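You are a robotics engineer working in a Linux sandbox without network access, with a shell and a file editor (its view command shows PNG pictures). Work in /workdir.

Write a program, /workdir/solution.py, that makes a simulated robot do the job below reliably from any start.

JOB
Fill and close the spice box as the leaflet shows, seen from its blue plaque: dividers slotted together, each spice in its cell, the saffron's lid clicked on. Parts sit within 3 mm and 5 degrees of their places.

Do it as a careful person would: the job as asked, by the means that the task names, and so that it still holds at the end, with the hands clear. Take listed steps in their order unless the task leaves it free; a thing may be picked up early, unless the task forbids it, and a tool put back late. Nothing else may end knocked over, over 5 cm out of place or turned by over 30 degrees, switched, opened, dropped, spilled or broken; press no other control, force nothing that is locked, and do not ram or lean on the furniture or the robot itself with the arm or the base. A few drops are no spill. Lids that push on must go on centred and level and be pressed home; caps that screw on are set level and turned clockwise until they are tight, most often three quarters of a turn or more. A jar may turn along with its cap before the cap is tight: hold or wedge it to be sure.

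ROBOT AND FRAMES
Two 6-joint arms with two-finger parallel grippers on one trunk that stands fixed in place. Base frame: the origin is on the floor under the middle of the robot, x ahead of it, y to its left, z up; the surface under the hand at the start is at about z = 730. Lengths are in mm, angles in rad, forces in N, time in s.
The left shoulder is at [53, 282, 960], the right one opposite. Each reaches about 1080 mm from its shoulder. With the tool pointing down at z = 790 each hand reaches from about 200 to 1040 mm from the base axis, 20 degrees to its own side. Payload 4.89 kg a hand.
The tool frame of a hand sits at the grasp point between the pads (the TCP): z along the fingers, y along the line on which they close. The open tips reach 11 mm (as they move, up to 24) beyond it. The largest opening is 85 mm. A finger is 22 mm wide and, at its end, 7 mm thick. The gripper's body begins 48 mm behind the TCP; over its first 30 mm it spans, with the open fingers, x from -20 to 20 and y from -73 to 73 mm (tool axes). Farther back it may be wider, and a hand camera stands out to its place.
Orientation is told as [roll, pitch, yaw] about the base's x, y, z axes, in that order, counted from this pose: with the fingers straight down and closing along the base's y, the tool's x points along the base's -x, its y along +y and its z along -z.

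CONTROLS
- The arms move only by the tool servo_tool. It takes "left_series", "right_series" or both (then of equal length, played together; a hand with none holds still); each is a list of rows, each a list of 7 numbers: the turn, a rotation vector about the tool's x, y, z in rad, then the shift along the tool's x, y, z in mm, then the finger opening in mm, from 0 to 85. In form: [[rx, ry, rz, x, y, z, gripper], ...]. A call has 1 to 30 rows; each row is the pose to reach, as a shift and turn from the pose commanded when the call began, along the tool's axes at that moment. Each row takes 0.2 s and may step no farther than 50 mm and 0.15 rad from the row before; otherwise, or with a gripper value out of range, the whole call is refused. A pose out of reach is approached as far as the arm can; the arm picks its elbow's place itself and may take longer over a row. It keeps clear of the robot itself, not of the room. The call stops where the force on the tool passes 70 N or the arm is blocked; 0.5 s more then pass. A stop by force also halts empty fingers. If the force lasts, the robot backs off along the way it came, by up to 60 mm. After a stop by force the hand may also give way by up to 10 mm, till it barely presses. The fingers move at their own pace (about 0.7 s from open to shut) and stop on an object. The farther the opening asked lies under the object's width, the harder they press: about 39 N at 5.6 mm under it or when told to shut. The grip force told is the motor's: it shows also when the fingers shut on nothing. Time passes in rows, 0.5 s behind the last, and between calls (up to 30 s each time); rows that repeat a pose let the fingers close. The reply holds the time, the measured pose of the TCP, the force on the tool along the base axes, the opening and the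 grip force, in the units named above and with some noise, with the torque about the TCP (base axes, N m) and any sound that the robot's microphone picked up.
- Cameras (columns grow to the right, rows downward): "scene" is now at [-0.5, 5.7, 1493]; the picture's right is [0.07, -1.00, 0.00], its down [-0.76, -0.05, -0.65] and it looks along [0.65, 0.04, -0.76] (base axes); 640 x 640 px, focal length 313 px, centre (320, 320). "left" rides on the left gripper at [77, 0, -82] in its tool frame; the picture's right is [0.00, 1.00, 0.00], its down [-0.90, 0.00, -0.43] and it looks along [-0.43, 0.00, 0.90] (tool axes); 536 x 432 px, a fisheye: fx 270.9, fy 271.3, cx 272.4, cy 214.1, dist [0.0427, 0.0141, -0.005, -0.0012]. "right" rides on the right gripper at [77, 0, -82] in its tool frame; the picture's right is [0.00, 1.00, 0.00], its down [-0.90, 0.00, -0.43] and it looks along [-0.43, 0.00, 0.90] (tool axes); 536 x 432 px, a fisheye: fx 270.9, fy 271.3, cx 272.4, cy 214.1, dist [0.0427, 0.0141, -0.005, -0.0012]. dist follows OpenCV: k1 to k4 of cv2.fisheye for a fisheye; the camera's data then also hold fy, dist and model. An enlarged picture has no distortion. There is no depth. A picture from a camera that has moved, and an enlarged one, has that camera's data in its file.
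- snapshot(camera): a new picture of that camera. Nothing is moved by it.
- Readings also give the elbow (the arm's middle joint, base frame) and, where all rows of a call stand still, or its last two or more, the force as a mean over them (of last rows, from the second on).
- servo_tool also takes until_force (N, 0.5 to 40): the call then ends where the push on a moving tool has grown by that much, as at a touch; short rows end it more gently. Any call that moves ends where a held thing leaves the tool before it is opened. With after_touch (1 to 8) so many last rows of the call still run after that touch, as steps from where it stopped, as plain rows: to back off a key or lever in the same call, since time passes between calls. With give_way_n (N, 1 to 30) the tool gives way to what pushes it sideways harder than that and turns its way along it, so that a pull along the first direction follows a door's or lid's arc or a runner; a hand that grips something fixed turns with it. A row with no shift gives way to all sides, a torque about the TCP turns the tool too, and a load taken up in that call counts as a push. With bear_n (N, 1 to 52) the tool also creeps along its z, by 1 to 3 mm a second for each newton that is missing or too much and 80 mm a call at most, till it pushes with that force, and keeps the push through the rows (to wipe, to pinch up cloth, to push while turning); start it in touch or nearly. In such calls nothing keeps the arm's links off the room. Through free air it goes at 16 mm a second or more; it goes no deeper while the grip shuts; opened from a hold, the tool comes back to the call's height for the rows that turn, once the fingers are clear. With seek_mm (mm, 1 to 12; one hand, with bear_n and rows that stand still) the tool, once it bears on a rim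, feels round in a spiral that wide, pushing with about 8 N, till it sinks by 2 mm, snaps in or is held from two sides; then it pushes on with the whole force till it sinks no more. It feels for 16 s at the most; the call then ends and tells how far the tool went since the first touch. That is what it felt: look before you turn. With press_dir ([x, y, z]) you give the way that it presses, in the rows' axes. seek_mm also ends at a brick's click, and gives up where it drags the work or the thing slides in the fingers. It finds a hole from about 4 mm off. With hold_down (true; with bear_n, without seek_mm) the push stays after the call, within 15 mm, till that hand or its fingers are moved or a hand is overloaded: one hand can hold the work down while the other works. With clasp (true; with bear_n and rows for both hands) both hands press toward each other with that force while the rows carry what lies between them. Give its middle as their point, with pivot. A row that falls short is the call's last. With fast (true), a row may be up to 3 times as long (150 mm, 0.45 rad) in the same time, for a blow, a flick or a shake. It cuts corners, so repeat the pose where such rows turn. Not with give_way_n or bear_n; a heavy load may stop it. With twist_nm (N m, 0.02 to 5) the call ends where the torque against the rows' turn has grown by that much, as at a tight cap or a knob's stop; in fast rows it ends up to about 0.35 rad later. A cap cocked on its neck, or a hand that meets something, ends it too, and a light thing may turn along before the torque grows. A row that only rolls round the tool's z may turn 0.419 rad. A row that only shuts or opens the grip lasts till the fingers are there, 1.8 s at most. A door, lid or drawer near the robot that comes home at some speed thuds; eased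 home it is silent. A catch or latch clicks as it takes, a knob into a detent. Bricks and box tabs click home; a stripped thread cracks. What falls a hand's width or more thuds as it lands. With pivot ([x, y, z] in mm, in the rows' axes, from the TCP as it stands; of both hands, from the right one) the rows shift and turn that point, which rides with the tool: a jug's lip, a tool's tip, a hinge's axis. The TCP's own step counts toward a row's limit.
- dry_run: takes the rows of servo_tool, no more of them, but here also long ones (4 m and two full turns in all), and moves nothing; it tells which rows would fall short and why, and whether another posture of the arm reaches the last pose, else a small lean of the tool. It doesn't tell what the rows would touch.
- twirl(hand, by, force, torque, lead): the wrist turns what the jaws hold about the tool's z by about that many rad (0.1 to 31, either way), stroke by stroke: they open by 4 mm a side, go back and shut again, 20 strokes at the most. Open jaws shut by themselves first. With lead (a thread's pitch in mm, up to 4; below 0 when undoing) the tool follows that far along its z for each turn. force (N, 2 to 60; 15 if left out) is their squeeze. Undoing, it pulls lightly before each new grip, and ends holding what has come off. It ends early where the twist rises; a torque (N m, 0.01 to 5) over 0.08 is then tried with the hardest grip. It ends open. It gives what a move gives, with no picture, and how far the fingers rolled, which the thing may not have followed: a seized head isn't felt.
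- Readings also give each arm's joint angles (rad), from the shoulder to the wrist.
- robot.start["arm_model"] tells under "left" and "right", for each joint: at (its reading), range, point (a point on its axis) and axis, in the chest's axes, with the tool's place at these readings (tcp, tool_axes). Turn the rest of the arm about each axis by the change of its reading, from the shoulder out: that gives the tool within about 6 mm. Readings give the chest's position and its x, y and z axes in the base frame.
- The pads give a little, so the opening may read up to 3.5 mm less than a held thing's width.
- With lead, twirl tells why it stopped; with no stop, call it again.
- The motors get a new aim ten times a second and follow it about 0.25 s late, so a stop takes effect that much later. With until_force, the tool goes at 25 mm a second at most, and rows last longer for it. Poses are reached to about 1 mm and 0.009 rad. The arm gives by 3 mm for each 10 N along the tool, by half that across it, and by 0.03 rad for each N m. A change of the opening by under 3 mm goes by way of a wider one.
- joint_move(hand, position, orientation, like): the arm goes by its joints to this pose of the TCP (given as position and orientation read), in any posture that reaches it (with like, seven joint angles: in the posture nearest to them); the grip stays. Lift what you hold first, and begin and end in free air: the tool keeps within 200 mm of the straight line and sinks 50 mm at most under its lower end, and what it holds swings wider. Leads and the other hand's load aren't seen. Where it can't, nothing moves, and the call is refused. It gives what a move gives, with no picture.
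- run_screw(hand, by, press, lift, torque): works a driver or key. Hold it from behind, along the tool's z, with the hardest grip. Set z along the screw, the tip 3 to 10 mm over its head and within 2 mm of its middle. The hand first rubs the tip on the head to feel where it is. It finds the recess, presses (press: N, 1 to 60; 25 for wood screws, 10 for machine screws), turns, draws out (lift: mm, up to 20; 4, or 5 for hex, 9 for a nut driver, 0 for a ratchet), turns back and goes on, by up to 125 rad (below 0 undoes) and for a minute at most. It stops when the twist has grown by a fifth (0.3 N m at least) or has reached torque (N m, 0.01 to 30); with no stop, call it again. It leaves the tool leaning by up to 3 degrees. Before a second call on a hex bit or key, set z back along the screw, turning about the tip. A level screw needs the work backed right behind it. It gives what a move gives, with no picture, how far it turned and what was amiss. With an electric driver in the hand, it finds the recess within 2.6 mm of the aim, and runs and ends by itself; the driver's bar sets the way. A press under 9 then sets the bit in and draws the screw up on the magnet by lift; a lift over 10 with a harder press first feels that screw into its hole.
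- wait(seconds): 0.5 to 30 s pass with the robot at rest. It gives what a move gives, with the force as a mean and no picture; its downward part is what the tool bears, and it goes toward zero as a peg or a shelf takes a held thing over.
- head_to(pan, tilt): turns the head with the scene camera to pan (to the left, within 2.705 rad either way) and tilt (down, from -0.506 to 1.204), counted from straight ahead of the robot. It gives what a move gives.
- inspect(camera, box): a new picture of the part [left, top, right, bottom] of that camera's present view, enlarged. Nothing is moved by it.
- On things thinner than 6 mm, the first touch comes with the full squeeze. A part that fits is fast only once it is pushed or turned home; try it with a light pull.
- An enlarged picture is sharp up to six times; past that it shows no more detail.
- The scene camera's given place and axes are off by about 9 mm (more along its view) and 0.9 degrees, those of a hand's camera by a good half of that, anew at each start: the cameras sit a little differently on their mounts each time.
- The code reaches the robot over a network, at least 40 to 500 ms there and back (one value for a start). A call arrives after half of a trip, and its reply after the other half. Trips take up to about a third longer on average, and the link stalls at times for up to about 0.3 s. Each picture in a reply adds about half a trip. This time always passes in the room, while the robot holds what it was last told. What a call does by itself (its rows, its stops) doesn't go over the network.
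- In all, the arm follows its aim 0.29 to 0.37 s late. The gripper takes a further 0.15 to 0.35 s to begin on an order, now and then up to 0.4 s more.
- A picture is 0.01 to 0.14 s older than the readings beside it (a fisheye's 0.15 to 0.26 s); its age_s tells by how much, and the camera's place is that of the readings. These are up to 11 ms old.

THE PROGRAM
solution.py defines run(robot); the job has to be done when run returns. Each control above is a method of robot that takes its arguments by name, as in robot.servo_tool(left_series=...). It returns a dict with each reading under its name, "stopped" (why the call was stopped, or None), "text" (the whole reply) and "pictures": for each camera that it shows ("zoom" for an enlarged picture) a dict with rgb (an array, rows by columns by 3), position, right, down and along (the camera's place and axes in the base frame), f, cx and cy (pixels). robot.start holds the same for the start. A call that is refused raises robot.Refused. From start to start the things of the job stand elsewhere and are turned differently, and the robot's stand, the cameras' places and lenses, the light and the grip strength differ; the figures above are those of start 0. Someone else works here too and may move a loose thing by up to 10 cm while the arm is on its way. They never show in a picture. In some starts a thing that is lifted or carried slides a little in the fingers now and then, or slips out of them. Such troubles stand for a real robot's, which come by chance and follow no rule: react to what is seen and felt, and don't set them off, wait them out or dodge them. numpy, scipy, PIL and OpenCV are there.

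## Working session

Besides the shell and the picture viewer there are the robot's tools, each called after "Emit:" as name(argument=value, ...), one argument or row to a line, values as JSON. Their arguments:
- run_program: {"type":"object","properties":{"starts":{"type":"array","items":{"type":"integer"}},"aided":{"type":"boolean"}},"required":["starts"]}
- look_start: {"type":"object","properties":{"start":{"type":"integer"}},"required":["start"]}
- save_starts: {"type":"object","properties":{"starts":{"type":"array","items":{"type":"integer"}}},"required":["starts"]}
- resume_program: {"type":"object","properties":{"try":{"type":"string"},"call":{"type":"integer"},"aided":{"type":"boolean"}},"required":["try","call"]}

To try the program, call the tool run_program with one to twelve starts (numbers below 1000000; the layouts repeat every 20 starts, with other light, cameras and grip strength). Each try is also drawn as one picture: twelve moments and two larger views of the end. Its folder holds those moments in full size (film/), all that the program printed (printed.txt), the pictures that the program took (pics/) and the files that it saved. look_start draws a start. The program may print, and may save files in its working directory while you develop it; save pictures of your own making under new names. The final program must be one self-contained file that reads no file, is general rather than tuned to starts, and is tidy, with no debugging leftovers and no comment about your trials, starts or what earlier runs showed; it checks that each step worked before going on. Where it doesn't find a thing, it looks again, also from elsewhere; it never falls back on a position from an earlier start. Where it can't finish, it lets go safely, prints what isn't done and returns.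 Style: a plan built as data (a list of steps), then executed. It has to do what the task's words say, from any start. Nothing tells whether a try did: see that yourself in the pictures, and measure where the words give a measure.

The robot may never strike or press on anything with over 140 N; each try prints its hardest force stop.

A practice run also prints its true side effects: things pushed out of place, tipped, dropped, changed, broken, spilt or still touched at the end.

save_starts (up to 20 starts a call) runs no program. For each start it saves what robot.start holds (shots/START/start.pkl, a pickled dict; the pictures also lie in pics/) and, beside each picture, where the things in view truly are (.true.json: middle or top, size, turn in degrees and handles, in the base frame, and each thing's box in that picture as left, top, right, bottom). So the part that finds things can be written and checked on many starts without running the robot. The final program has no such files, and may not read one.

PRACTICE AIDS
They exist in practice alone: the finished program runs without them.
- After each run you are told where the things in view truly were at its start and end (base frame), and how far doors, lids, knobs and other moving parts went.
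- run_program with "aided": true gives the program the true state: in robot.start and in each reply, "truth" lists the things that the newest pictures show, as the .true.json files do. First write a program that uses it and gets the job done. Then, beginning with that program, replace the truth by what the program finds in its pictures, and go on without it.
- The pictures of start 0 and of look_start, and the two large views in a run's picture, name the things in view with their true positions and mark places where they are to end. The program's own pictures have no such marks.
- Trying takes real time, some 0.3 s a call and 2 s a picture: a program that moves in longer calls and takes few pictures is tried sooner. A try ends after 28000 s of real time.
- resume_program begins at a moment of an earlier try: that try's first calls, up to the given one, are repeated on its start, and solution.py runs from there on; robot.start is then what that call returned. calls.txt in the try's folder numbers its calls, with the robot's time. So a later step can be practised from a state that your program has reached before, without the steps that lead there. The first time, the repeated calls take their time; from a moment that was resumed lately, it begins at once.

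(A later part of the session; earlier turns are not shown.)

```bash
cd /workdir && cat src/c_loose.py src/c_round.py
```

```text
# ---------------------------------------------------------------- finding a fallen divider

# A cuboid, or a cylinder round its third axis.  A divider's axes are: along it, through it, and toward its slots.
Block = namedtuple("Block", "middle axes half round", defaults=[False])
DIVIDER_SIZE = np.array([DIVIDER_HALF, DIVIDER_THICK / 2, DIVIDER_HIGH / 2])


def lattice(*steps):
    return np.stack(np.meshgrid(*steps, indexing="ij"), -1).reshape(-1, len(steps)).astype(float)


def clearance(points, blocks):
    """How far each point is from the nearest block; below zero inside of one."""
    gaps = np.full(points.shape[:-1], np.inf)
    for block in blocks:
        local = np.abs((points - block.middle) @ block.axes)
        if block.round:
            local[..., 0], local[..., 1] = np.hypot(local[..., 0], local[..., 1]), 0.0
        beyond = local - block.half
        gaps = np.minimum(gaps, np.linalg.norm(np.maximum(beyond, 0.0), axis=-1) + np.minimum(beyond.max(-1), 0.0))
    return gaps


def in_sight(eye, points, blocks):
    """Which points no block hides from an eye."""
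    free = np.ones(points.shape[:-1], bool)
    for block in blocks:
        start, way = (eye - block.middle) @ block.axes, (points - eye) @ block.axes + 1e-9
        middle, half = -start / way, (block.half - 0.5) / np.abs(way)
        free &= (middle - half).max(-1) > np.minimum((middle + half).min(-1), 0.99)
    return free


def divider_model():
    """Points on a divider's outer edges, on those of its slots and on its faces.

    Each comes with a tangent and with the normals of the two faces that meet there.
    """
    x, y, z = np.eye(3)
    length, thick, high = np.diag(DIVIDER_SIZE)
    outer, slots, faces = [], [], []
    for a, b in lattice((1, -1), (1, -1)):
        outer += [(step * x + a * thick + b * high, x, a * y, b * z) for step in np.linspace(-84, 84, 12)]
        outer += [(a * length + b * thick + step * z, z, a * x, b * y) for step in np.linspace(-11, 11, 6)]
        outer += [(a * length + step * y + b * high, y, a * x, b * z) for step in (-0.6, 0.6)]
        faces += [(a * step * x + b * high, x, b * z, b * z) for step in (12, 50, 75)]
        faces += [(a * step * x + b * thick + up * z, x, b * y, b * y) for step, up in lattice((12, 50, 75), (-9, 9))]
        for wall in (2.7, -2.7):
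            slots += [((a * GROOVE + wall) * x + b * thick + step * z, z, b * y, b * y) for step in (3, 7, 11)]
            slots += [((a * GROOVE + wall) * x + b * y + high, y, z, z)]
    return (np.moveaxis(part, 1, 0) for part in (outer, slots, faces))


OUTER_EDGES, SLOT_EDGES, FACE_SPOTS = divider_model()
DIVIDER_CORE = lattice((-80, -60, -42, -15, 15, 42, 60, 80), [0], np.linspace(-13, 13, 7))


class Search:
    """Enlarged views of one spot, in which to seek a part among the known blocks."""

    def __init__(self, views, blocks, material, blur=0.01):
        self.views, self.blocks, self.maps = views, list(blocks), {}
        for view in views:
            colour = cv2.GaussianBlur((view.rgb / view.white).astype(np.float32), (0, 0), 0.9)
            down, right = np.gradient(np.sqrt(colour), axis=(0, 1))
            xx, yy, xy = (cv2.GaussianBlur((a * b).sum(-1), (0, 0), blur)
                          for a, b in ((right, right), (down, down), (right, down)))
            energy = 0.5 * (xx + yy + cv2.dilate(xx + yy, np.ones((3, 3)))) + 3e-5
            pixels = np.moveaxis(np.indices(energy.shape)[::-1], 0, -1)
            layers = (view.sees(view.at + 200 * view.rays(pixels)), (yy - xx) / energy, -2 * xy / energy,
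                      material(*np.moveaxis(shade(colour), -1, 0)))
            self.maps[view] = np.stack(layers, -1).astype(np.float32)

    def evidence(self, view, points, along, blocks=()):
        """For each point: whether it is in sight, how well an edge shows and whether it is of the part's material."""
        pixel, maps = view.project(points), self.maps[view]
        u, v = np.moveaxis(unit(view.project(points + along) - pixel), -1, 0)
        column, row = np.moveaxis(np.clip(np.rint(pixel), 0, np.array(maps.shape[1::-1]) - 1).astype(int), -1, 0)
        seen, cosine, sine, material = np.moveaxis(maps[row, column], -1, 0)
        seen = seen * in_sight(view.at, points, blocks)
        return np.array([seen, seen * np.maximum(cosine * (u * u - v * v) + sine * 2 * u * v, 0) ** 2, seen * material])

    def near(self, block):
        """The blocks that may touch or hide a part."""
        return [other for other in self.blocks if clearance(block.middle, [other]) < block.half[0] + 30]

    def polish(self, block, spread):
        """The best of many poses around a part's, with its rating; spread: in shifts and turns along its axes."""
        blocks = [other for other in self.near(block) if other.half.max() > 20]
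        random = np.random.default_rng(0)
        for scale in (1.0, 0.7, 0.4, 0.2):
            steps = np.insert(random.normal(size=(70, 6)), 0, 0.0, 0) * scale * spread
            middles, axes = block.middle + steps[:, :3] @ block.axes.T, block.axes @ turn(steps[:, 3:])
            ratings = self.rate(middles, axes, blocks)
            block = block._replace(middle=middles[ratings.argmax()], axes=axes[ratings.argmax()])
        return ratings.max(), block


class DividerSearch(Search):
    def __init__(self, views, blocks, is_pale):
        def wood(red, yellow, light):
            return (yellow > 0.16) & (yellow > red - 0.02) if is_pale else (yellow < 0.27) & (light < -0.6)

        super().__init__(views, blocks, wood)

    def shares(self, middles, axes, model, blocks):
        points, along, *faces = np.einsum("nij,kpj->knpi", axes, model)
        points = points + middles[:, None]
        seen, edge, wood = sum(self.evidence(view, points, along, blocks)
                               * ((unit(view.at - points) * faces).sum(-1).max(0) > 0.05) for view in self.views).sum(-1)
        return np.array([edge, wood]) / (seen + 0.25 * model.shape[1])

    def rate(self, middles, axes, blocks=()):
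        """How well each of some poses fits the views; blocks: what may hide a part of the divider."""
        edges = self.shares(middles, axes, OUTER_EDGES, blocks)[0]
        slots = [self.shares(middles, axes * way, SLOT_EDGES, blocks)[0] for way in (1, [1, -1, -1])]
        marks, wood = self.shares(middles, axes, FACE_SPOTS, blocks)
        core = np.einsum("nij,pj->npi", axes, DIVIDER_CORE) + middles[:, None]
        overlap = np.maximum(1.0 - clearance(core, self.near(Block(middles[0], axes[0], DIVIDER_SIZE))), 0.0).mean(1)
        return (edges + 0.4 * np.abs(slots[0] - slots[1]) - 0.3 * marks) * ramp(wood, 0.2, 0.7) - overlap

    def slots_up(self, block):
        """A divider's pose with its third axis toward the slots."""
        both = np.array([block.axes, block.axes * [1, -1, -1]])
        ratings = self.shares(np.array([block.middle] * 2), both, SLOT_EDGES, self.near(block))[0]
        dbg('   slots', ratings)
        return block._replace(axes=both[ratings.argmax()])

    def lines(self, place, reach):
        """The clearest long edges near a place that lie on no known block, as middles and tangents."""
        ends = []
        walls = [block._replace(half=block.half + 1.5) for block in self.blocks if block.half[2] > 20 > block.half[0]]
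        for (one, rays), (other, crossing) in combinations([(view, segment_rays(view, walls)) for view in self.views], 2):
            planes, crossing = (unit(np.cross(part[:, 0], part[:, 1])) for part in (rays, crossing))
            i, j = np.nonzero(np.abs(planes @ crossing.T) < 0.97)
            depth = (crossing[j] @ (other.at - one.at))[:, None] / np.einsum("nek,nk->ne", rays[i], crossing[j])
            ends.append(one.at + depth[..., None] * rays[i])
        ends = np.concatenate(ends)
        middles, along = ends.mean(1), unit(ends[:, 1] - ends[:, 0])
        likely = ((np.abs(ends[..., 2] - TABLE - 45) < 45).all(1) & (np.abs(along[:, 2]) < 0.55)
                  & (np.linalg.norm(middles - place, axis=1) < reach + 50) & (clearance(middles, self.blocks) > 1.5))
        along = along[likely]
        points = middles[likely, None] + np.arange(-160, 161, 5)[:, None] * along[:, None]
        seen, edge, _ = np.stack([self.evidence(view, points, along[:, None]) for view in self.views], 1)
        profile = np.sort(edge, 0)[1:].sum(0) / np.maximum(seen.sum(0) - 1, 2)
        windows = uniform_filter1d(profile, 35, axis=1, mode="constant") * (np.linalg.norm(points - place, axis=-1) < reach)
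        middles, lines = points[np.arange(len(points)), windows.argmax(1)], []
        for k in np.argsort(-windows.max(1))[:800]:
            tips = middles[k] + np.outer((-80, 80), along[k])
            if all(np.linalg.norm(np.cross(tips - middle, tangent), axis=1).max() > 2.0 for middle, tangent in lines):
                lines.append((middles[k], along[k]))
            if len(lines) == 50:
                break
        return lines

    def divider_along(self, point, along):
        """The best of the poses that have one long edge on a line, with its rating."""
        aside = unit(np.cross(UP, along))
        rolls = turn(np.radians(np.arange(0, 360, 5))[:, None] * along)
        axes = np.tile(rolls @ np.stack([along, aside, np.cross(along, aside)], 1), (2, 1, 1))
        middles = point + np.einsum("nij,nj->ni", axes, np.repeat([(0, 1, 1), (0, -1, 1)], len(rolls), 0) * DIVIDER_SIZE)
        best = self.rate(middles, axes).argmax()
        return self.slide(Block(middles[best], axes[best], DIVIDER_SIZE))

    def slide(self, block):
        """The best of a divider's poses when shifted along its length, with its rating."""
        middles = block.middle + np.arange(-30, 30, 1.0)[:, None] * block.axes[:, 0]
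        ratings = self.rate(middles, np.tile(block.axes, (len(middles), 1, 1)))
        return ratings.max(), block._replace(middle=middles[ratings.argmax()])

    def follow(self, block):
        """A divider that has stayed nearly upright and near its place, with its rating."""
        spread = (2, 1.5, 0.3, 0.1, 0.003, 0.01)
        stayed = self.polish(block, spread)
        slid = self.polish(self.slide(stayed[1])[1], spread)
        return slid if slid[0] > stayed[0] + 0.03 else stayed

    def find(self, place, reach, hint=None):
        """The likeliest divider within reach of a place, however it lies, and its rating."""
        guesses = sorted((self.divider_along(*line) for line in self.lines(place, reach)), key=lambda pair: -pair[0])
        best = -1.0, None
        for guess in [guess for _, guess in guesses[:8]] + [hint] * (hint is not None):
            rating, block = self.polish(guess, (1.5, 1.0, 1.0, 0.08, 0.01, 0.01))
            block, share = fit_loose(self.views, block)
            dbg('   fallen', rating, share, block.middle, block.axes[:, 2])
            best = max(best, ((rating + share) / 2, block), key=lambda pair: pair[0])
        return best


def segment_rays(view, walls):
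    """The rays to both ends of each long straight edge in an enlarged view, but for those on some walls."""
    detector = cv2.createLineSegmentDetector(quant=1.0)
    found = [detector.detect(np.clip(260 * np.sqrt(view.rgb[..., k] / view.white[k]), 0, 255).astype(np.uint8))[0]
             for k in (0, 2)]
    ends = np.concatenate([np.zeros((0, 1, 4))] + [part for part in found if part is not None]).reshape(-1, 2, 2)
    rays = view.rays(ends[np.linalg.norm(ends[:, 0] - ends[:, 1], axis=1) > 30])
    on_table = view.at + rays * (TABLE - view.at[2]) / np.minimum(rays[..., 2:], -0.1)
    return rays[in_sight(view.at, np.linspace(on_table[:, 0], on_table[:, 1], 5), walls).sum(0) > 1]


def fit_loose(views, guess, reach=1.2):
    """A divider in any pose near a guess, and the share of its outline that shows."""
    def placed(change):
        return Block(guess.middle + change[:3], turn(change[3:]) @ guess.axes, DIVIDER_SIZE)

    def outline(view, change):
        middle, axes, *_ = placed(change)
        points, along, *faces = OUTER_EDGES @ axes.T
        sight = unit(view.at - middle - points)
        facing = (sight * faces).sum(-1) > 0
        return middle + points, along, np.cross(along, sight) * (facing[0] ^ facing[1])[:, None]

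    passes = ((reach, any_change, 0.02), DIVIDER_PASSES[1])
    change, marks = fit_outline(views, outline, np.zeros(6), passes, lambda change: change * [0.1, 0.1, 0.1, 3, 3, 3])
    return placed(change), support(marks)


def box_blocks(box):
    axes, foot = turn(box[2] * UP), at_height(box, TABLE)
    blocks = [Block(foot, axes, np.array([BOX_HALF, BOX_HALF, BOX_FLOOR - TABLE]))]
    for side, (outer, top) in product(range(4), ((BOX_HALF, BOX_WALL), (LIP_HALF, BOX_TOP))):
        turned = turn(side * np.pi / 2 * UP) @ axes
        blocks.append(Block(foot + turned[:, 0] * (outer + BOX_INSIDE) / 2, turned,
                            np.array([(outer - BOX_INSIDE) / 2, outer, top - TABLE])))
    return blocks


def rack_blocks(rack):
    """The two combs of the rack: their backs and their teeth."""
    axes, foot = turn(rack[2] * UP), at_height(rack, TABLE)
    teeth = lattice(np.arange(-1.5, 2) * RACK_PITCH, (-6.1, 6.1)).sum(1)
    return [Block(foot + axes @ (across, along, 0), axes, np.array(half))
            for along in (-60, 60) for across, half in [(0, (54, 10, 5))] + [(k, (2.5, 10, 15)) for k in teeth]]


GROUND = Block(np.array([0, 0, TABLE - 100]), np.eye(3), np.array([2000, 2000, 100]))


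def standing(top):
    """An upright divider, from the x, y, z and yaw of its top."""
    return Block(top[:3] - DIVIDER_HIGH / 2 * UP, turn(top[3] * UP), DIVIDER_SIZE)


# ---------------------------------------------------------------- planning to take up a fallen divider

# flat: the fingers take it by its two long edges; along: how far from its middle; direct: fit to go into the box
Grip = namedtuple("Grip", "place axes opening flat along direct")
DIVIDER_SECTION = lattice([0], (-1, 0, 1), np.linspace(-1, 1, 13)) * DIVIDER_SIZE


def gripper_shape(opening):
    """Points all over the fingers and the front of the gripper, in the tool's frame."""
    across, side, share, back = lattice(np.linspace(-1, 1, 5), (-1, 1), (0, 0.5, 1),
                                        (0, 4, 8, 11, 17, 22, 28, 34, 41, 45, 56, 72, 100)).T
    thick = np.interp(back, (8, 11, 17, 41, 45, 72), (7.3, 11, 13.3, 14, 28, 44))
    return np.stack([across * np.interp(back, (41, 45, 72, 100), (11, 15, 20, 38)),
                     side * (opening / 2 + share * thick), fingertip(opening) - back], 1)


def facing_ahead(along, fingers):
    """The tool's axes for fingers that point one way and close across a line."""
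    along = along * -np.sign(along[0] + 1e-6)
    return np.stack([along, np.cross(fingers, along), fingers], 1)


def possible_grips(divider, blocks):
    """The grips that have room, each with its merit.  The divider's third axis points to its proper top."""
    length, through, top = divider.axes.T
    blocks = [block for block in blocks if clearance(divider.middle, [block]) < 160]
    upright = unit(UP - length * length[2])
    for (flat, normal), share in product(((False, top), (True, through * np.sign(through[2]))), (0.0, 0.5, 1.0)):
        fingers = -unit(normal + share * (upright - normal))
        if fingers[2] > -0.64 or -fingers @ normal < (0.96 if flat else 0.5) or normal[2] < 0.5:
            continue
        axes = facing_ahead(length, fingers)
        _, aside, ahead = (DIVIDER_SECTION @ divider.axes.T @ axes).T
        first = ahead.reshape(3, -1)[:, [0, -1]].min(0).max() if flat else ahead.min()
        for depth, gaps, along in product((10, 6.5, 4) if flat else (23, 16, 11), lattice((5, 2), (5, 2)),
                                          lattice((0, 10, 28, 46, 62, 74, 83, 88, 93), (-1, 1)).prod(1)[1:]):
            tip = first + depth
            low, high = aside[ahead < tip + 2].min() - gaps[0], aside[ahead < tip + 2].max() + gaps[1]
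            place = divider.middle + axes @ (along, (low + high) / 2, tip - fingertip(high - low))
            points = place + gripper_shape(high - low) @ axes.T
            room = min(clearance(points, blocks[1:]).min(), points[:, 2].min() - TABLE + 2)
            if room > 1.0 and (flat or abs(along) < 12 or depth < 20):
                direct = not flat and abs(along) < 12 and depth > 12
                merit = (2 * min(room, 4) + 0.4 * gaps.sum() + 0.3 * depth - 0.04 * abs(along) + 12 * direct
                         + 12 * fingers[2] ** 2 + (share - 9 if flat else -4 * share))
                yield merit, Grip(place, axes, high - low, flat, along, direct)


def possible_pushes(divider, blocks):
    """How the shut fingers can push a divider to where it is easier to grip: merit, tool's axes, start and end."""
    blocks = [block for block in blocks if clearance(divider.middle, [block]) < 200]
    length = unit(divider.axes[:, 0] * [1, 1, 0])
    axes, across = facing_ahead(length, -UP), np.cross(UP, length)
    body = (DIVIDER_SECTION + lattice(np.linspace(-1, 1, 25), [0], [0])[:, None] * DIVIDER_SIZE) @ divider.axes.T
    shape = gripper_shape(0.0) @ axes.T + fingertip(0.0) * UP
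    for sign, (way, beside, half, front) in product((1, -1), ((across, length, 9, 7), (length, across, 5, 11))):
        local = body.reshape(-1, 3) @ np.stack([sign * way, beside, UP], 1)
        firsts = []
        for z, aside in lattice(np.arange(TABLE + 1.5, TABLE + 70, 2) - divider.middle[2], np.arange(-12, 13, 3)):
            met = local[(np.abs(local[:, 1] - aside) < half) & (np.abs(local[:, 2] - z - 11) < 9), 0]
            if (met < local[:, 0].min() + 6).sum() >= 3:
                firsts.append(divider.middle + z * UP + aside * beside + (met.min() - front) * sign * way)
        for distance in (15, 20, 30, 45, 65):
            moved = divider._replace(middle=divider.middle + distance * sign * way)
            if not firsts or clearance(moved.middle + DIVIDER_CORE @ moved.axes.T, blocks).min() < 0:
                break
            paths = np.array(firsts)[:, None] + np.linspace(front - 16, distance, 6)[:, None] * sign * way
            rooms = np.array([min(clearance(path[:, None] + shape, blocks[1:]).min(), 4.0) for path in paths])
            best = (rooms - 0.01 * np.linalg.norm(paths[:, 0] - at_height(divider.middle, TABLE - 200), axis=1)).argmax()
            if rooms[best] > 1.0:
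                helps = max((merit for merit, _ in possible_grips(moved, blocks)), default=0.0)
                yield helps + 3 * rooms[best] - 0.1 * distance, axes, *(paths[best, [0, -1]] + fingertip(0.0) * UP)

# ---------------------------------------------------------------- finding a fallen cup or cap

def disc_block(top, disc):
    """An upright cup or cap.  Its third axis points to its top."""
    return Block(top[:3] - disc.high / 2 * UP, np.eye(3), np.array([disc.wide, disc.wide, disc.high]) / 2, True)


def cylinder_outline(eye, middles, axes, half, count):
    """The points and tangents of those edges of cylinders that show from an eye; count: how many to a rim."""
    sight = unit(eye - middles)
    ends = axes[..., 2] * np.where((axes[..., 2] * sight).sum(-1, keepdims=True) < 0, -1, 1)
    aside = unit(np.cross(ends, sight))
    frames = np.stack([aside, np.cross(aside, ends), ends], -2)
    rim = np.array([heading(angle) + UP for angle in (np.arange(count) + 0.5) * 2 * np.pi / count])
    rims = np.concatenate([rim, rim[:count // 2] - 2 * UP])
    sides = lattice((1, -1), [0], np.linspace(-1, 1, int(count * half[2] / 100) + 3)[1:-1])
    points, along = np.concatenate([rims, sides]), np.concatenate([np.cross(UP, rims), 0 * sides + UP])
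    return middles[..., None, :] + points * half @ frames, along @ frames


def resting_poses(place, reach, blocks, half):
    """The middles and axes with which a cylinder can lie on some upright blocks."""
    grid, rim = Grid(place, reach + 36, TABLE, 2.0), 18
    heights = np.full(grid.points.shape[:2], TABLE)
    for block in blocks:
        covered = clearance(grid.points + (block.middle[2] - TABLE) * UP, [block]) < 0
        heights = np.maximum(heights, covered * (block.middle[2] + block.half[2]))
    rings = ((0.35, -1), (0.7, -1), (1, -1), (1, -0.5), (1, 0), (1, 0.5), (1, 1))
    body = np.array([r * heading(k * np.pi / 12) + z * UP for r, z in rings for k in range(24)]) * (half - 2)
    middles, poses = grid.points[rim:-rim:2, rim:-rim:2], []
    for tilt in np.radians(np.arange(0, 91, 15)):
        for azimuth in np.linspace(0, np.pi if tilt > 1.5 else 2 * np.pi, int(20 * np.sin(tilt)) + 1, False):
            axes = turn(azimuth * UP) @ turn([0, tilt, 0])
            rest = np.max([np.roll(heights, (-round(x / 2), -round(y / 2)), (0, 1))[rim:-rim:2, rim:-rim:2] - z
                           for x, y, z in body @ axes.T if z < 8], 0)
            stable = (rest > TABLE + 1 - (body @ axes[2]).min()) | (not 0.1 < tilt < 1.5)
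            poses.append(((middles + (rest[..., None] + 2 - TABLE) * UP)[stable], np.tile(axes, (stable.sum(), 1, 1))))
    return map(np.concatenate, zip(*poses))


class DiscSearch(Search):
    def __init__(self, views, blocks, disc, blur=0.01):
        def material(red, yellow, light):
            """The cap is orange; a cup shows its spice or mirrors the room, and is unlike the box's dark wood."""
            if disc is DISCS["cap"]:
                return (red > 0.4) & (yellow > 0.35)
            return (red < 0.15) | (light > -0.9) | (np.hypot(red - disc.shade[0], yellow - disc.shade[1]) < 0.15)

        super().__init__(views, blocks, material, blur)
        self.disc, self.half = disc, disc_block(UP, disc).half

    def rate(self, middles, axes, blocks=(), count=24):
        """How well each of some poses fits the views; blocks: what may hide a part of it."""
        edges = faces = 0.0
        for view in self.views:
            points, along = cylinder_outline(view.at, middles, axes, self.half, count)
            sight = unit(view.at - middles)[:, None]
            across = 0.999 * (unit(np.cross(along, sight)) * unit(np.cross(axes[:, None, :, 2], sight))).sum(-1) ** 2
            edges = edges + np.einsum("knp,wnp->kwn", self.evidence(view, points, along, blocks), [across, 1 - across])
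            faces = faces + self.evidence(view, 0.6 * points[:, ::3] + 0.4 * middles[:, None], UP, blocks).sum(-1)
        return np.sqrt((edges[1] / (edges[0] + count / 2)).prod(0)) * ramp(faces[2] / (faces[0] + 1), 0.2, 0.6)

    def guesses(self, place, reach):
        """The likeliest poses within reach of a place, with their ratings, the best first."""
        middles, axes = resting_poses(place, reach, self.blocks, self.half)
        for views, count, kept in ((self.views[1::2], 6, 40000), (self.views, 12, 4000)):
            rough = DiscSearch(views, [], self.disc, blur=1.5)
            ratings = [rough.rate(middles[k:k + 5000], axes[k:k + 5000], (), count) for k in range(0, len(axes), 5000)]
            best = np.argsort(-np.concatenate(ratings))[:kept]
            middles, axes = middles[best], axes[best]
        found = []
        while len(middles) and len(found) < reach / 5:
            found.append(self.polish(Block(middles[0], axes[0], self.half, True), (2, 2, 2, 0.1, 0.1, 0)))
            unlike = (np.linalg.norm(middles - middles[0], axis=1) > 7) | (np.abs(axes[:, :, 2] @ axes[0, :, 2]) < 0.9)
            middles, axes = middles[unlike], axes[unlike]
        found.sort(key=lambda pair: -pair[0])
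        return [(rating, block) for k, (rating, block) in enumerate(found)
                if clearance(block.middle, [other for _, other in found[:k]]) > 5]

    def fit(self, guess):
        """The exact pose near a guess, and the share of its outline that shows."""
        def placed(change):
            return guess._replace(middle=guess.middle + change[:3], axes=guess.axes @ turn([*change[3:], 0.0]))

        def outline(view, change):
            block = placed(change)
            points, along = cylinder_outline(view.at, block.middle, block.axes, self.half, 48)
            return points, along, np.cross(along, unit(view.at - points)) * clear[view][:, None]

        clear = {view: in_sight(view.at, cylinder_outline(view.at, guess.middle, guess.axes, self.half, 48)[0],
                                self.near(guess)) for view in self.views}
        change, marks = fit_outline(self.views, outline, np.zeros(5), ((2.0, any_change, 0.02), DIVIDER_PASSES[1]))
        return support(marks), placed(change)

    def spice_shows(self, block, way):
        """How much one end of a cup looks more like its spice than like steel; zero if it is hidden."""
        points = block.middle + (lattice(*[np.linspace(-0.5, 0.5, 7)] * 2, [way]) * self.half) @ block.axes.T
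        seen = shade(np.concatenate([view.colours(points)[
            view.sees(points) & in_sight(view.at, points, self.near(block))
            & (unit(view.at - points) @ block.axes[:, 2] * way > 0.25)] for view in self.views]))
        dbg('   end', way, len(seen), len(seen) and (np.median(seen, 0), seen.std(0)))
        return (shade_gap(seen, STEEL) - shade_gap(seen, self.disc.shade)).sum() / (len(seen) + 20)

    def top_first(self, block, hint):
        """A pose with its third axis toward the spice; hint: where that is thought to be.  The cap's is upward."""
        odds = block.axes[2, 2]
        if self.disc is not DISCS["cap"]:
            odds = self.spice_shows(block, 1) - self.spice_shows(block, -1) + 0.2 * hint @ block.axes[:, 2]
        dbg('   odds', odds)
        return block._replace(axes=block.axes * (1 if odds > 0 else [1, -1, -1]))


# ---------------------------------------------------------------- planning to stand up a cup or the cap

# width: where the fingers meet it; pitch: the tool's, when it is set down
Turning = namedtuple("Turning", "goal opening width pitch")
CAMERA_SHAPE = CAMERA_AT + 24 * lattice(*[(-1, 0, 1)] * 3)
WRIST_SHAPE = np.array([50 * heading(k * np.pi / 4) - back * UP for k in range(8) for back in (110, 140, 170, 200)])


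def hand_points(goal, opening):
    return goal[:3] + np.concatenate([gripper_shape(opening), CAMERA_SHAPE, WRIST_SHAPE]) @ tool_axes(*goal[3:]).T


def landing_merit(half, tilt, before):
    """The worth of letting go of a cylinder at some tilt: it may rock upright, lie down or stay upside down."""
    if tilt < np.arctan2(half[0], half[2]) - 0.14:
        return 30 - 12 * tilt
    if abs(tilt - np.pi / 2) < 0.55:
        return 10 * (before > 2.0) - 12 * abs(tilt - np.pi / 2)
    return -20 - 12 * (np.pi - tilt)


def possible_turnings(block, blocks, bearing):
    """The grips across a cylinder that have room, and how to tilt it then; each with its merit."""
    axis, radius = block.axes[:, 2], block.half[0]
    side = np.array([heading(k * np.pi / 30) + z * UP for k in range(60) for z in np.linspace(-1, 1, 17)])
    side = side * block.half @ block.axes.T
    yaws = np.arange(0, 6.2, 0.26) if abs(axis[2]) > 0.99 else np.arctan2(axis[1], axis[0]) + np.array([0, np.pi])
    blocks = [other._replace(half=other.half - 1.5 * other.round) for other in blocks[1:]
              if clearance(block.middle, [other]) < 200]
    for yaw, pitch in product(bearing + np.clip(wrap(yaws - bearing), -2.9, 2.9), (-0.4, -0.2, 0.0, 0.3, 0.6)):
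        axes = tool_axes(yaw, pitch)
        worth, end = max((landing_merit(block.half, np.arccos(tool_axes(yaw, end)[2] @ axes.T @ axis * 0.9999),
                                        np.arccos(axis[2] * 0.9999)) - 4 * abs(end), end)
                         for end in np.arange(-0.3, 0.91, 0.1))
        across, aside, ahead = (side @ axes).T
        for shift, tip in lattice((0, -9, 9, -18, 18), (14, 8, 3, -3, -7, -11, -15)):
            met = (np.abs(across - shift) < 11) & (ahead < tip) & (ahead > tip - 30)
            width = 2 * aside[met].max(initial=0.0)
            bite = np.ptp(side[met & (aside > width / 2 - 0.3)] @ axis) if width > 1.75 * radius else 0.0
            for opening in width + np.array([22, 12, 6, 2]) if bite > 6 else ():
                goal = pose(block.middle + axes @ (shift, 0, tip - fingertip(width)), yaw, pitch)
                points = np.concatenate([hand_points(goal, opening), hand_points(goal, width)])
                room = min(clearance(points, blocks).min(), points[:, 2].min() - TABLE)
                if room > 0.8:
                    yield (worth + 1.5 * min(room, 5) + 2 * np.log(opening - width) + 0.4 * min(bite, 20)
                           - 3 * (2 * radius - width) + 0.1 * tip - 0.1 * abs(shift) - 3 * abs(pitch)
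                           - abs(yaw - bearing)), Turning(goal, opening, width, end)
```

```bash
cd /workdir && cat src/d_hand.py && sed -n 1,330p src/e_job.py
```

```text
# ---------------------------------------------------------------- the hands

ARM_LENGTH, WRIST_LINK, WRIST_ASIDE, TOOL_LENGTH = 817.0, 100.0, 134.0, 242.0


class Trouble(Exception):
    """A step did not come out as it should."""


def pose(place, yaw, pitch=0.0, roll=0.0):
    return np.array([*place[:3], yaw, pitch, roll], float)


def pose_of(place, axes):
    return pose(place, *Rotation.from_matrix(axes @ TOOL_DOWN).as_euler("xyz")[::-1])


def drawn_back(start, distance):
    """A pose that lies so far back along the fingers."""
    return shifted(start, *-distance * tool_axes(*start[3:])[:, 2])


def shifted(start, x=0.0, y=0.0, z=0.0):
    return start + [x, y, z, 0, 0, 0]


class Hand:
    """One arm.  A pose is (x, y, z, yaw, pitch, roll), in the frame that its camera measures in."""

    def __init__(self, robot, side):
        self.robot, self.side = robot, side
        self.lens = robot.start["pictures"][side]
        self.shoulder = np.add(robot.start["chest position"], robot.start["arm_model"][side]["point"][0])
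        self.mount, self.offset = np.zeros(7), np.zeros(3)
        self.held_width, self.sounds = 0.0, []
        self.note(robot.start)
        self.ordered, self.grip = self.reading.copy(), min(self.opening, 85.0)

    def note(self, reply):
        self.reply = reply
        self.reading = np.array([*reply[f"{self.side}_position"], *reply[f"{self.side}_orientation"][::-1]])
        self.opening = reply[f"{self.side}_width"]
        self.torque = reply[f"{self.side}_wrist_torque"] @ tool_axes(*self.reading[3:])
        self.sounds.append(str(reply.get("heard")))

    @property
    def at(self):
        return shifted(self.reading, *self.offset)

    @property
    def aim(self):
        return shifted(self.ordered, *self.offset)

    def bearing(self, place):
        """The heading from the shoulder to a place."""
        return float(np.arctan2(place[1] - self.shoulder[1], place[0] - self.shoulder[0]))

    def slack(self, goal):
        """How much farther the arm could stretch at a pose."""
        fingers = tool_axes(*goal[3:])[:, 2]
        wrist = goal[:3] - TOOL_LENGTH * fingers
        skew = np.arcsin(min(WRIST_ASIDE / apart(wrist, self.shoulder), 1.0))
        plane = self.bearing(wrist) + np.sign(self.shoulder[1]) * skew
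        joint = wrist - WRIST_LINK * unit(np.cross(fingers, heading(plane + np.pi / 2))) - self.shoulder
        return ARM_LENGTH - float(np.hypot(joint @ heading(plane), joint[2]))

    def lookout(self, place, height, yaw, pitch):
        """The pose that puts the camera at a height over a place, or as near to that as it reaches."""
        for back in range(0, 600, 15):
            lean = min(pitch, 0.3 - np.arctan2(back, height - TABLE))
            eye = at_height(place, height) - back * heading(self.bearing(place))
            goal = pose(eye - tool_axes(yaw, lean) @ CAMERA_AT, yaw, lean)
            if self.slack(goal) > 15:
                break
        return goal

    def series(self, poses):
        """The argument of a call that leads through some poses."""
        start = self.aim
        axes = tool_axes(*start[3:])
        rows = [[*turn_vector(axes.T @ tool_axes(*step[3:])), *(step[:3] - start[:3]) @ axes, self.grip]
                for step in poses]
        return {f"{self.side}_series": np.array(rows).tolist()}

    def reaches(self, first, *others):
        """Whether the arm could go through some poses, from where it is."""
        return "short" not in self.robot.dry_run(**self.series([*np.linspace(self.aim, first, 5)[1:], *others]))["text"]

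    def play(self, poses, grip=None, **options):
        """Run through poses, one to a row; gives why the call was stopped, or None."""
        self.grip = self.grip if grip is None else grip
        path = np.array([self.ordered] + [shifted(step, *-self.offset) for step in poses])
        self.note(self.robot.servo_tool(**self.series(poses), **options))
        stopped = self.reply["stopped"]
        self.ordered = path[-1]
        if stopped:
            fine = np.linspace(path[:-1], path[1:], 21).reshape(-1, 6)
            self.ordered = fine[np.linalg.norm((fine - self.reading) * [1, 1, 1, 100, 100, 100], axis=1).argmin()]
        elif "bear_n" in options:
            self.ordered = self.ordered.copy()
            self.ordered[2] = self.reading[2]
        slipped = "left the tool" in (stopped or "") or self.opening < self.held_width / 2
        if slipped or np.linalg.norm((self.ordered - self.reading) * [1, 1, 1, 100, 100, 100]) > 6:
            self.ordered = self.reading.copy()
        dbg('   play', self.side, len(poses), options, stopped and (stopped[:17] + ' touch' if 'as much as' in stopped else stopped), self.at, round(self.reply[self.side + '_contact_force'][2], 1), round(self.torque[1], 2), self.opening, sound(self.reply))
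        if slipped:
            self.held_width = 0.0
            raise Trouble("the part slipped out of the fingers")
        return stopped

    def line(self, goal, step, grip=None, rest=3, **options):
        """Go straight to a pose in rows of at most step mm, then rest; gives why it stopped, or None."""
        start = self.aim
        count = max(np.linalg.norm(goal[:3] - start[:3]) / step, np.linalg.norm(goal[3:] - start[3:]) / 0.13)
        shares = np.linspace(0, 1, int(count) + 2)[1:]
        if step > 10 and len(shares) > 1:
            shares = np.concatenate([[shares[0] / 3], shares[:-1], [1 - shares[0] / 3, 1.0]])
        poses = [start + share * (goal - start) for share in shares] + [goal] * rest
        size = 30 if np.abs(goal[3:] - start[3:]).sum() < 2.8 else 20
        for first in range(0, len(poses), size):
            stopped = self.play(poses[first:first + size], grip, **options)
            if stopped:
                return stopped
        return None

    def move(self, goal, step=40.0, grip=None, rest=3):
        """Go through free air to a pose."""
        for _ in range(2):
            stopped = self.line(goal, step, grip, rest)
            if not stopped and np.linalg.norm(self.at[:3] - goal[:3]) < 8:
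                return
            if stopped or np.linalg.norm(self.reply[f"{self.side}_contact_force"]) > 12:
                break
        raise Trouble(f"the {self.side} hand did not get to its place ({stopped})")

    def settle(self, goal):
        """Take out the small error that a move leaves."""
        for _ in range(2):
            error = goal - self.at
            if np.abs(error * [1, 1, 0.3, 110, 60, 60]).max() < 0.65:
                break
            self.play([self.aim + 0.8 * error] * 3)

    def touch(self, goal, force, step):
        """Go towards a pose until something pushes back; tells whether it did."""
        stopped = self.line(goal, step, rest=0, until_force=force)
        if stopped and "as much as was asked" not in stopped:
            raise Trouble(f"the {self.side} hand was stopped ({stopped})")
        return bool(stopped)

    def rise(self, z, step=25.0):
        if self.aim[2] < z - 2:
            self.move(pose(at_height(self.aim, z), *self.aim[3:]), step, rest=0)

    def travel(self, goal, clear, step=40.0, grip=None):
        """Go to a pose, crossing over at no less than the clear height."""
        self.rise(clear)
        if goal[2] < clear - 2:
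            self.move(pose(at_height(goal, clear), *goal[3:]), step, grip, rest=0)
        self.move(goal, step, grip)

    def approach(self, goal, grip=None):
        """Go straight to a pose, feeling the way over the last stretch; tells whether it got there."""
        way = goal - self.aim
        share = 1.0 - 130.0 / max(np.linalg.norm(way[:3]), 1.0)
        if share > 0.1 or np.abs(way[3:]).max() > 0.2 or grip not in (None, self.grip):
            self.move(pose(self.aim[:3] + max(share, 0.0) * way[:3], *goal[3:]), grip=grip, rest=0)
        if self.touch(goal, 4, 5):
            return False
        self.move(goal, 5, rest=1)
        return True

    def set_grip(self, opening):
        self.held_width = 0.0
        self.play([self.aim] * 5, opening)

    def grasp(self, width):
        """Shut the fingers on a part of this width."""
        self.set_grip(0.0)
        if abs(self.opening - width) > min(3.5, width / 2):
            raise Trouble(f"the fingers shut to {self.opening:.0f} mm, not {width:.0f} mm")
        self.held_width = self.opening

    def release(self):
        self.set_grip(min(self.opening + 11.0, 85.0))

    def feel(self, top, force):
        """Press on a spot from above with the shut fingertips; gives its height."""
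        over = pose(top + (fingertip(0.0) + 16) * UP, self.aim[3])
        self.travel(over, over[2], 20)
        self.set_grip(0.0)
        met = self.touch(shifted(over, z=-23), 3, 1)
        if met and self.at[2] < over[2] - 11:
            self.touch(shifted(self.aim, z=-4 - 0.3 * force), force - 3, 1)
        height = self.at[2] - fingertip(0.0)
        self.rise(over[2])
        return height

    def look(self, around=None):
        """A picture: the whole view, or the part that holds the given points, enlarged."""
        if around is None:
            picture = self.robot.snapshot(camera=self.side)["pictures"][self.side]
        else:
            axes = tool_axes(*self.reading[3:])
            right, down, along = (axes @ CAMERA_AXES).T
            blind = View({**self.lens, "position": self.reading[:3] + axes @ CAMERA_AT,
                          "right": right, "down": down, "along": along}, self.opening, self.mount)
            pixels = blind.project(np.reshape(around, (-1, 3)))
            size = np.array(self.lens["rgb"].shape[1::-1])
            low = np.clip(pixels.min(0) - 8, 0, size - 60)
            high = np.clip(pixels.max(0) + 8, low + 50, size - 1)
            picture = self.robot.inspect(camera=self.side, box=[int(v) for v in (*low, *high)])["pictures"]["zoom"]
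        view = View(picture, self.opening, self.mount)
        gap = view.tool_at - self.reading[:3] - self.offset
        if np.linalg.norm(gap) < 3:
            self.offset = self.offset + 0.25 * gap
        return view


def cube(middle, half):
    return np.asarray(middle[:3]) + np.array(np.meshgrid(*[[-1, 1]] * 3)).T.reshape(-1, 3) * half


# ---------------------------------------------------------------- knowing where things are

CLEAR = TABLE + 130.0
NEAR = 450.0  # short of this x the robot's body may be in the arm's way
BACK = 700.0  # the leaflets stand beyond this x
PARKED = {"left": pose((470, 470, 1060), 0.0), "right": pose((470, -450, 1060), 0.0)}
SURVEY_HEIGHT, SURVEY_LIMIT = TABLE + 400.0, 790.0
SURVEY_SHIFTS = ((0, 0), (-50, 70), (-25, -70), (60, 30), (-90, -30))  # other standpoints for each try
SPICE_SPOTS = {
    "left": ((360, 130), (510, 180), (650, 130), (780, 170)),
    "right": ((350, -80), (500, -50), (650, -80), (780, -50), (770, -300), (600, -330), (430, -300))}
CALIBRATION_VIEWS = (  # the camera's shift ahead and its height over the box, the tool's yaw and pitch
    (0, 260, 0.0, 0.3), (0, 230, 1.45, 0.3), (0, 300, 0.7, 0.0), (-85, 250, 0.0, -0.2),
    (0, 190, -0.6, 0.2), (0, 230, -1.45, 0.3))
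STANDPOINTS = (  # around a spot: the camera's shift along and across the tool's heading, and the tool's pitch
    (-70, -130, 0.0), (10, -65, 0.2), (-100, 0, 0.0), (10, 65, 0.2), (-70, 130, 0.0))
MOUNT_SPREAD = np.array([6, 6, 6, 0.012, 0.012, 0.012, 3])


class Job:
    """The two hands and all that is known about the parts."""

    def __init__(self, robot):
        self.left, self.right = Hand(robot, "left"), Hand(robot, "right")
        self.busy = self.right
        self.attempt = 0
        self.box = self.rack = None  # x, y and yaw
        self.lid_home = None  # where the lid lay at first, told like the places
        self.places = {}  # for each part, where the middle of its top last was: x, y, z and yaw
        self.table = []  # places where things have stood on the table
        self.barred = []  # grips that met something on the way down, as poses
        self.taken = None  # the name of the part in hand, and the pose in which it was gripped

    def use(self, hand):
        if hand is not self.busy:
            park(self.busy)
        self.busy = hand
        return hand

    def in_box(self, ahead, left, z):
        """A place in the box, as told from its plaque."""
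        return at_height(self.box, z) + turn(self.box[2] * UP) @ [ahead, left, 0.0]

    def blocks(self, dividers, but=None):
        """The ground, the box with its first so many dividers, the rack, the lid and all known discs but one."""
        lid = self.places["lid"]
        return [GROUND, *box_blocks(self.box), *rack_blocks(self.rack),
                *(standing(in_grooves(self, slot)) for slot in range(dividers)),
                Block(at_height(lid, TABLE), turn(lid[3] * UP), np.array([LID_HALF, LID_HALF, LID_HIGH])),
                *(disc_block(top, DISCS[name]) for name, top in self.places.items() if name in DISCS and name != but)]

    def room_at(self, point, place, strangers):
        """How far a point is from whatever stands around the part at a place."""
        def from_block(middle, yaw, half):
            local = ((point - at_height(middle, 0.0)) @ turn(yaw * UP))[:2]
            return np.linalg.norm(np.maximum(np.abs(local) - half, 0.0))

        lid, discs = self.places["lid"], [self.places[name] for name in DISCS if name in self.places]
        gaps = [apart(point, other) - CUP_WIDE / 2 for other in discs + strangers if apart(other, place) > 30]
        gaps += [from_block(lid, lid[3], LID_HALF), from_block(self.rack, self.rack[2], (65, DIVIDER_HALF))]
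        if apart(place, self.box) > BOX_HALF:
            gaps.append(from_block(self.box, self.box[2], BOX_HALF))
        return min(gaps)


def needed(found, what):
    if found is None:
        raise Trouble(f"{what} is not to be seen")
    return found


def park(hand):
    lacking = 15 - hand.slack(pose(at_height(hand.aim, TABLE + 250), *hand.aim[3:]))
    if lacking > 0:
        hand.rise(CLEAR)
        hand.move(shifted(hand.aim, *-(1.5 * lacking + 10) * heading(hand.bearing(hand.aim))), rest=0)
    hand.travel(PARKED[hand.side], TABLE + 250, grip=85.0)


def look_from(hand, place, height, yaw=0.0, pitch=0.1, around=None):
    hand.travel(hand.lookout(place, height, yaw, pitch), CLEAR, grip=None if hand.held_width else 85.0)
    return hand.look(around)


def scan(job, hand, spots):
    """Pictures from high over some spots."""
    views = []
    for spot in np.add(spots, SURVEY_SHIFTS[job.attempt % len(SURVEY_SHIFTS)]):
        spot[0] = min(spot[0], SURVEY_LIMIT)
        pitch = np.interp(spot[0], [400, SURVEY_LIMIT], [0.2, 0.0])
        views.append(look_from(job.use(hand), spot, SURVEY_HEIGHT, 0.0, pitch))
    return views


def look_around(job, hand, middle, yaw, radius):
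    """Enlarged pictures from several sides of all that lies within a radius."""
    job.use(hand)
    views, height = [], TABLE + 220 + 15 * (job.attempt % 3)
    ring = middle + np.array([radius * heading(k * np.pi / 6) for k in range(12)])
    for along, across, pitch in STANDPOINTS:
        eye = middle + turn(yaw * UP) @ (along, across, 0)
        eye[0] = min(eye[0], max(middle[0] + 70, BACK))
        while eye[0] < NEAR and not hand.reaches(hand.lookout(eye, height, yaw, pitch)):
            eye[0] += 40
        views.append(look_from(hand, eye, height, yaw, pitch, ring))
    return views


def find_box(job):
    views = scan(job, job.left, ((450, 120), (640, 120)))
    job.box = needed(find_square(views, (600, 90), (300, 250), glass=False), "the box")


def find_plaque(job, hand, views, box):
    """The box with its yaw told from the plaque, which is sought from more sides if it does not show."""
    for shift in ((0, -230), (0, 230), (-180, 0), (230, 0)):
        if face_plaque(views, box) is None:
            views = views + scan(job, hand, [np.clip(box[:2] + shift, (350, -230), (SURVEY_LIMIT, 260))])
    return needed(face_plaque(views, box), "the blue plaque")


def calibrate(job, side):
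    """Find how a camera sits on its hand, from several views of the box, and find the plaque."""
    hand = job.use(getattr(job, side))
    if job.attempt:
        job.box = needed(find_square(scan(job, hand, [job.box[:2]]), job.box, 250, glass=False), "the box")
    views = [look_from(hand, job.box + [ahead, 0, 0], BOX_WALL + height, yaw, pitch)
             for ahead, height, yaw, pitch in CALIBRATION_VIEWS]
    box = needed(find_square(views[:1], job.box, 120), "the box")

    def fit(start, gap, passes, weight):
        def outline(view, values):
            view.set_mount(values[3:])
            return square_outline(view, at_height(values, TABLE), turn(values[2] * UP), BOX_PROFILE, gap)

        return fit_outline(views, outline, start, passes, lambda values: weight * values[3:] / MOUNT_SPREAD)

    values, _ = fit([*box, *hand.mount], 0.0, ((15.0, off_wood, 0.08),) + WOOD_PASSES[:2], 1.0)
    values[:3] = find_plaque(job, hand, views, values[:3])
    values, marks = fit(values, PLAQUE_HALF + 8, WOOD_PASSES[2:], 0.3)
    dbg('calibrate', hand.side, values, [round(support([m]), 2) for m in marks])
    if min(support([mark]) for mark in marks) < 0.55:
        raise Trouble("the views of the box do not agree")
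    hand.offset = hand.offset + (hand.mount[6] - values[9]) * UP
    job.box, hand.mount = values[:3], values[3:]


def find_rack_and_lid(job):
    views = scan(job, job.left, ((450, 300), (620, 300), (780, 300)))
    job.rack = needed(find_rack(views, (570, 340), (220, 200)), "the rack")
    x, y, yaw = needed(find_square(views, (820, 330), 250, glass=True), "the lid")
    job.lid_home = np.array([x, y, TABLE + LID_HIGH, yaw])
    job.places["lid"] = job.lid_home.copy()
    dbg('survey', job.rack, job.places['lid'])


def note_discs(job, views, names, middle, half, lifts=(0.0,)):
    """Seek upright cups or the cap in a region, so much higher than the table; notes them and gives their names."""
    circles, found = {}, set()
    for name, lift in product(names, lifts):
        disc = DISCS[name]
        kind = (TABLE + disc.high + lift, disc.radius)
        if name not in found:
            if kind not in circles:
                circles[kind] = round_places(views, middle, half, *kind)
            top = find_disc(views, circles[kind], disc)
            dbg('noted', name, top)
            if top is not None:
                job.places[name] = np.append(top, 0.0)
                found.add(name)
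    return found


def find_spices(job, names=tuple(DISCS)):
    """Look over the whole table; what is missed here is sought again when its turn comes."""
    hands = sorted((job.left, job.right), key=lambda hand: hand is not job.busy)
    views = [view for hand in hands for view in scan(job, hand, SPICE_SPOTS[hand.side])]
    found = note_discs(job, views, names, (640, -70), (450, 430))
    job.table = job.table or [at_height(place, TABLE) for place in (job.box, job.rack, *job.places.values())]
    return found


def sight_disc(view, guess, disc, reach):
    """A cup or the cap within reach of a guess, from one view; or None."""
    circles = round_places([view], guess, reach, guess[2], disc.radius)
    top = find_disc([view], circles, disc)
    return at_height(top, guess[2]) if top is not None and apart(top, guess) < reach else None


def measure_disc(hand, guess, name):
    """Where exactly a cup or the cap is that should be close below the camera."""
    disc = DISCS[name]
    top = centre_disc(hand.look(cube(guess, [disc.radius + 8, disc.radius + 8, 0])), guess, disc, 7)
    if top is None or not has_shade(disc_shade([hand.look()], top), disc):
        raise Trouble(f"the {name} is not where it should be")
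    return top


def sight_box(job, hand, view):
    """Measure the box anew, from higher up if it is not where it was; tells whether it still is there."""
    box = fit_box(view, job.box)
    stayed = box is not None and apart(box, job.box) < 6
    if not stayed:
        views = scan(job, hand, job.box[:2] + [(-90, 0), (0, 0)])
        rough = needed(find_square(views, job.box, 130), "the box")
        box = needed(fit_box(views[1], find_plaque(job, hand, views, rough)), "the box")
        for place in job.places.values():
            if apart(place, job.box) < BOX_HALF:
                shift = turn((box[2] - job.box[2]) * UP) @ (place[:3] - at_height(job.box, 0.0))
                place[:] = [*(at_height(box, 0.0) + shift), place[3] + box[2] - job.box[2]]
    job.box = box
    return stayed


def look_at_box(job, hand):
    """A picture from over the middle of the box, which is measured anew."""
    for _ in range(3):
        view = look_from(hand, job.box, BOX_WALL + 250, 0.0, 0.15)
        if sight_box(job, hand, view):
            return view
    raise Trouble("the box does not stay in one place")


# ---------------------------------------------------------------- moving the parts

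# How a part goes into its place.  depth: how far it goes in; slack: how far short it may seem to stop,
# having slid in the fingers; force and torque: what tells that it has caught; wiggle and swing: the remedy.
Fit = namedtuple("Fit", "depth slack force torque wiggle swing")
DIVIDER_FIT = Fit(DIVIDER_HIGH, 11.0, 1.0, 0.065, 0.7, 0.006)
CUP_FIT = Fit(CUP_HIGH, 12.0, 3.0, np.inf, 1.5, 0.0)
CAP_FIT = Fit(CAP_HIGH - CAP_OVER, 6.8, 3.0, np.inf, 1.0, 0.0)
LID_FIT = Fit(BOX_TOP - BOX_WALL, 1.8, 2.0, np.inf, 1.0, 0.006)
PUT_BACK = Fit(30.0, 8.0, 2.0, np.inf, 0.8, 0.0)
SLIP_LAG = 70.0  # how far the hand travels on before the loss of a part shows


def met_something(job, grip):
    job.barred.append(grip)
    return Trouble("the hand met something on its way down")


def take(job, name, goal, width, part, axes):
    """Lower the open fingers over a part and grip it; gives how it is held."""
    hand = job.busy
    hand.settle(pose(at_height(goal, hand.aim[2]), *goal[3:]))
    if hand.touch(pose(at_height(hand.aim, goal[2]), *hand.aim[3:]), 4, 4) and hand.at[2] > goal[2] + 2.5:
        raise met_something(job, goal)
    return hold(job, hand, name, width, part, axes)


def hold(job, hand, name, width, part, axes):
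    """Shut the fingers on a part; gives its place and axes in the tool's frame."""
    hand.grasp(width)
    job.busy, job.taken = hand, (name, hand.aim)
    tool = tool_axes(*hand.at[3:])
    dbg('held', name, (part - hand.at[:3]) @ tool)
    return (part - hand.at[:3]) @ tool * [1, 0, 1], tool.T @ axes


def tool_for(held, place, yaw):
    """The tool's pose that brings a held part level to a place and a yaw."""
    tool = turn(yaw * UP) @ held[1].T
    goal = pose_of(place - tool @ held[0], tool)
    goal[3] = yaw + wrap(goal[3] - yaw)
    return goal


def hover(job, goal, z):
    """Measure the box from over its middle, with a part in hand; gives its goal, which follows the box."""
    hand = job.busy
    for _ in range(3):
        carry(hand, pose(at_height(job.box, z), *goal()[3:]))
        if sight_box(job, hand, hand.look()):
            return goal()
    raise Trouble("the box does not stay in one place")


def carry(hand, goal):
    """Move sideways and turn only at the nearer end of the way, clear of what stands at the back."""
    hand.rise(goal[2])
    near, far = sorted((hand.aim, goal), key=lambda end: end[0])
    if far[0] > max(BACK, near[0] + 30):
        hand.move(pose((near[0], far[1], hand.aim[2]), *far[3:]), 25, rest=0)
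    hand.move(goal, 25)


def work_in(hand, goal, fit):
    """Lower a held part into its place; where it catches, aim better or wiggle it."""
    start = shifted(goal, z=fit.depth + 10)
    hand.travel(start, hand.aim[2], 15)
    hand.settle(start)
    base = hand.aim

    def down(z, force, step):
        return hand.aim[2] > goal[2] + z and hand.touch(pose(at_height(base, goal[2] + z), *base[3:]), force, step)

    def hangs():
        """Whether one end of the part rests on something."""
        return abs(hand.torque[1]) > fit.torque

    caught = np.inf
    for attempt in range(8):
        if hand.at[2] < caught - 2 and not (attempt and hangs()):
            down(fit.depth - 4, fit.force, 1) or hangs() or down(6, 4, 2) or down(-6, 4, 1)
        caught = hand.at[2]
        dbg('depth', hand.at[2] - goal[2], 'off', hand.at - goal)
        if caught < goal[2] + fit.slack:
            return
        level = pose(at_height(base, hand.aim[2]), *base[3:])
        if attempt % 2 == 0 and caught > goal[2] + fit.depth - 1 and apart(hand.at, goal) > 1.0:
            base[:2] += 0.8 * (goal - hand.at)[:2]
            hand.play([shifted(level, z=2), *[pose(at_height(base, level[2] + 2), *base[3:])] * 3])
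            caught = np.inf
            continue
        radius = fit.wiggle * (1 + 0.4 * attempt)
        hand.play([level + [*(radius * heading(k * np.pi / 3))[:2], 0, fit.swing * np.sin(k * 0.7), 0, 0]
                   for k in range(12)] + [level] * 2, bear_n=fit.force)
    raise Trouble("it does not go in")


def leave(job, top, yaw=0.0):
    """Let go of the part in hand, which stands at this place now."""
    job.busy.release()
    job.places[job.taken[0]] = np.array([*top, yaw])
    job.taken = None


def withdraw(hand):
    """Open a hand that is not parked, draw it back along its fingers and park it."""
    if apart(hand.at, PARKED[hand.side]) > 20:
```

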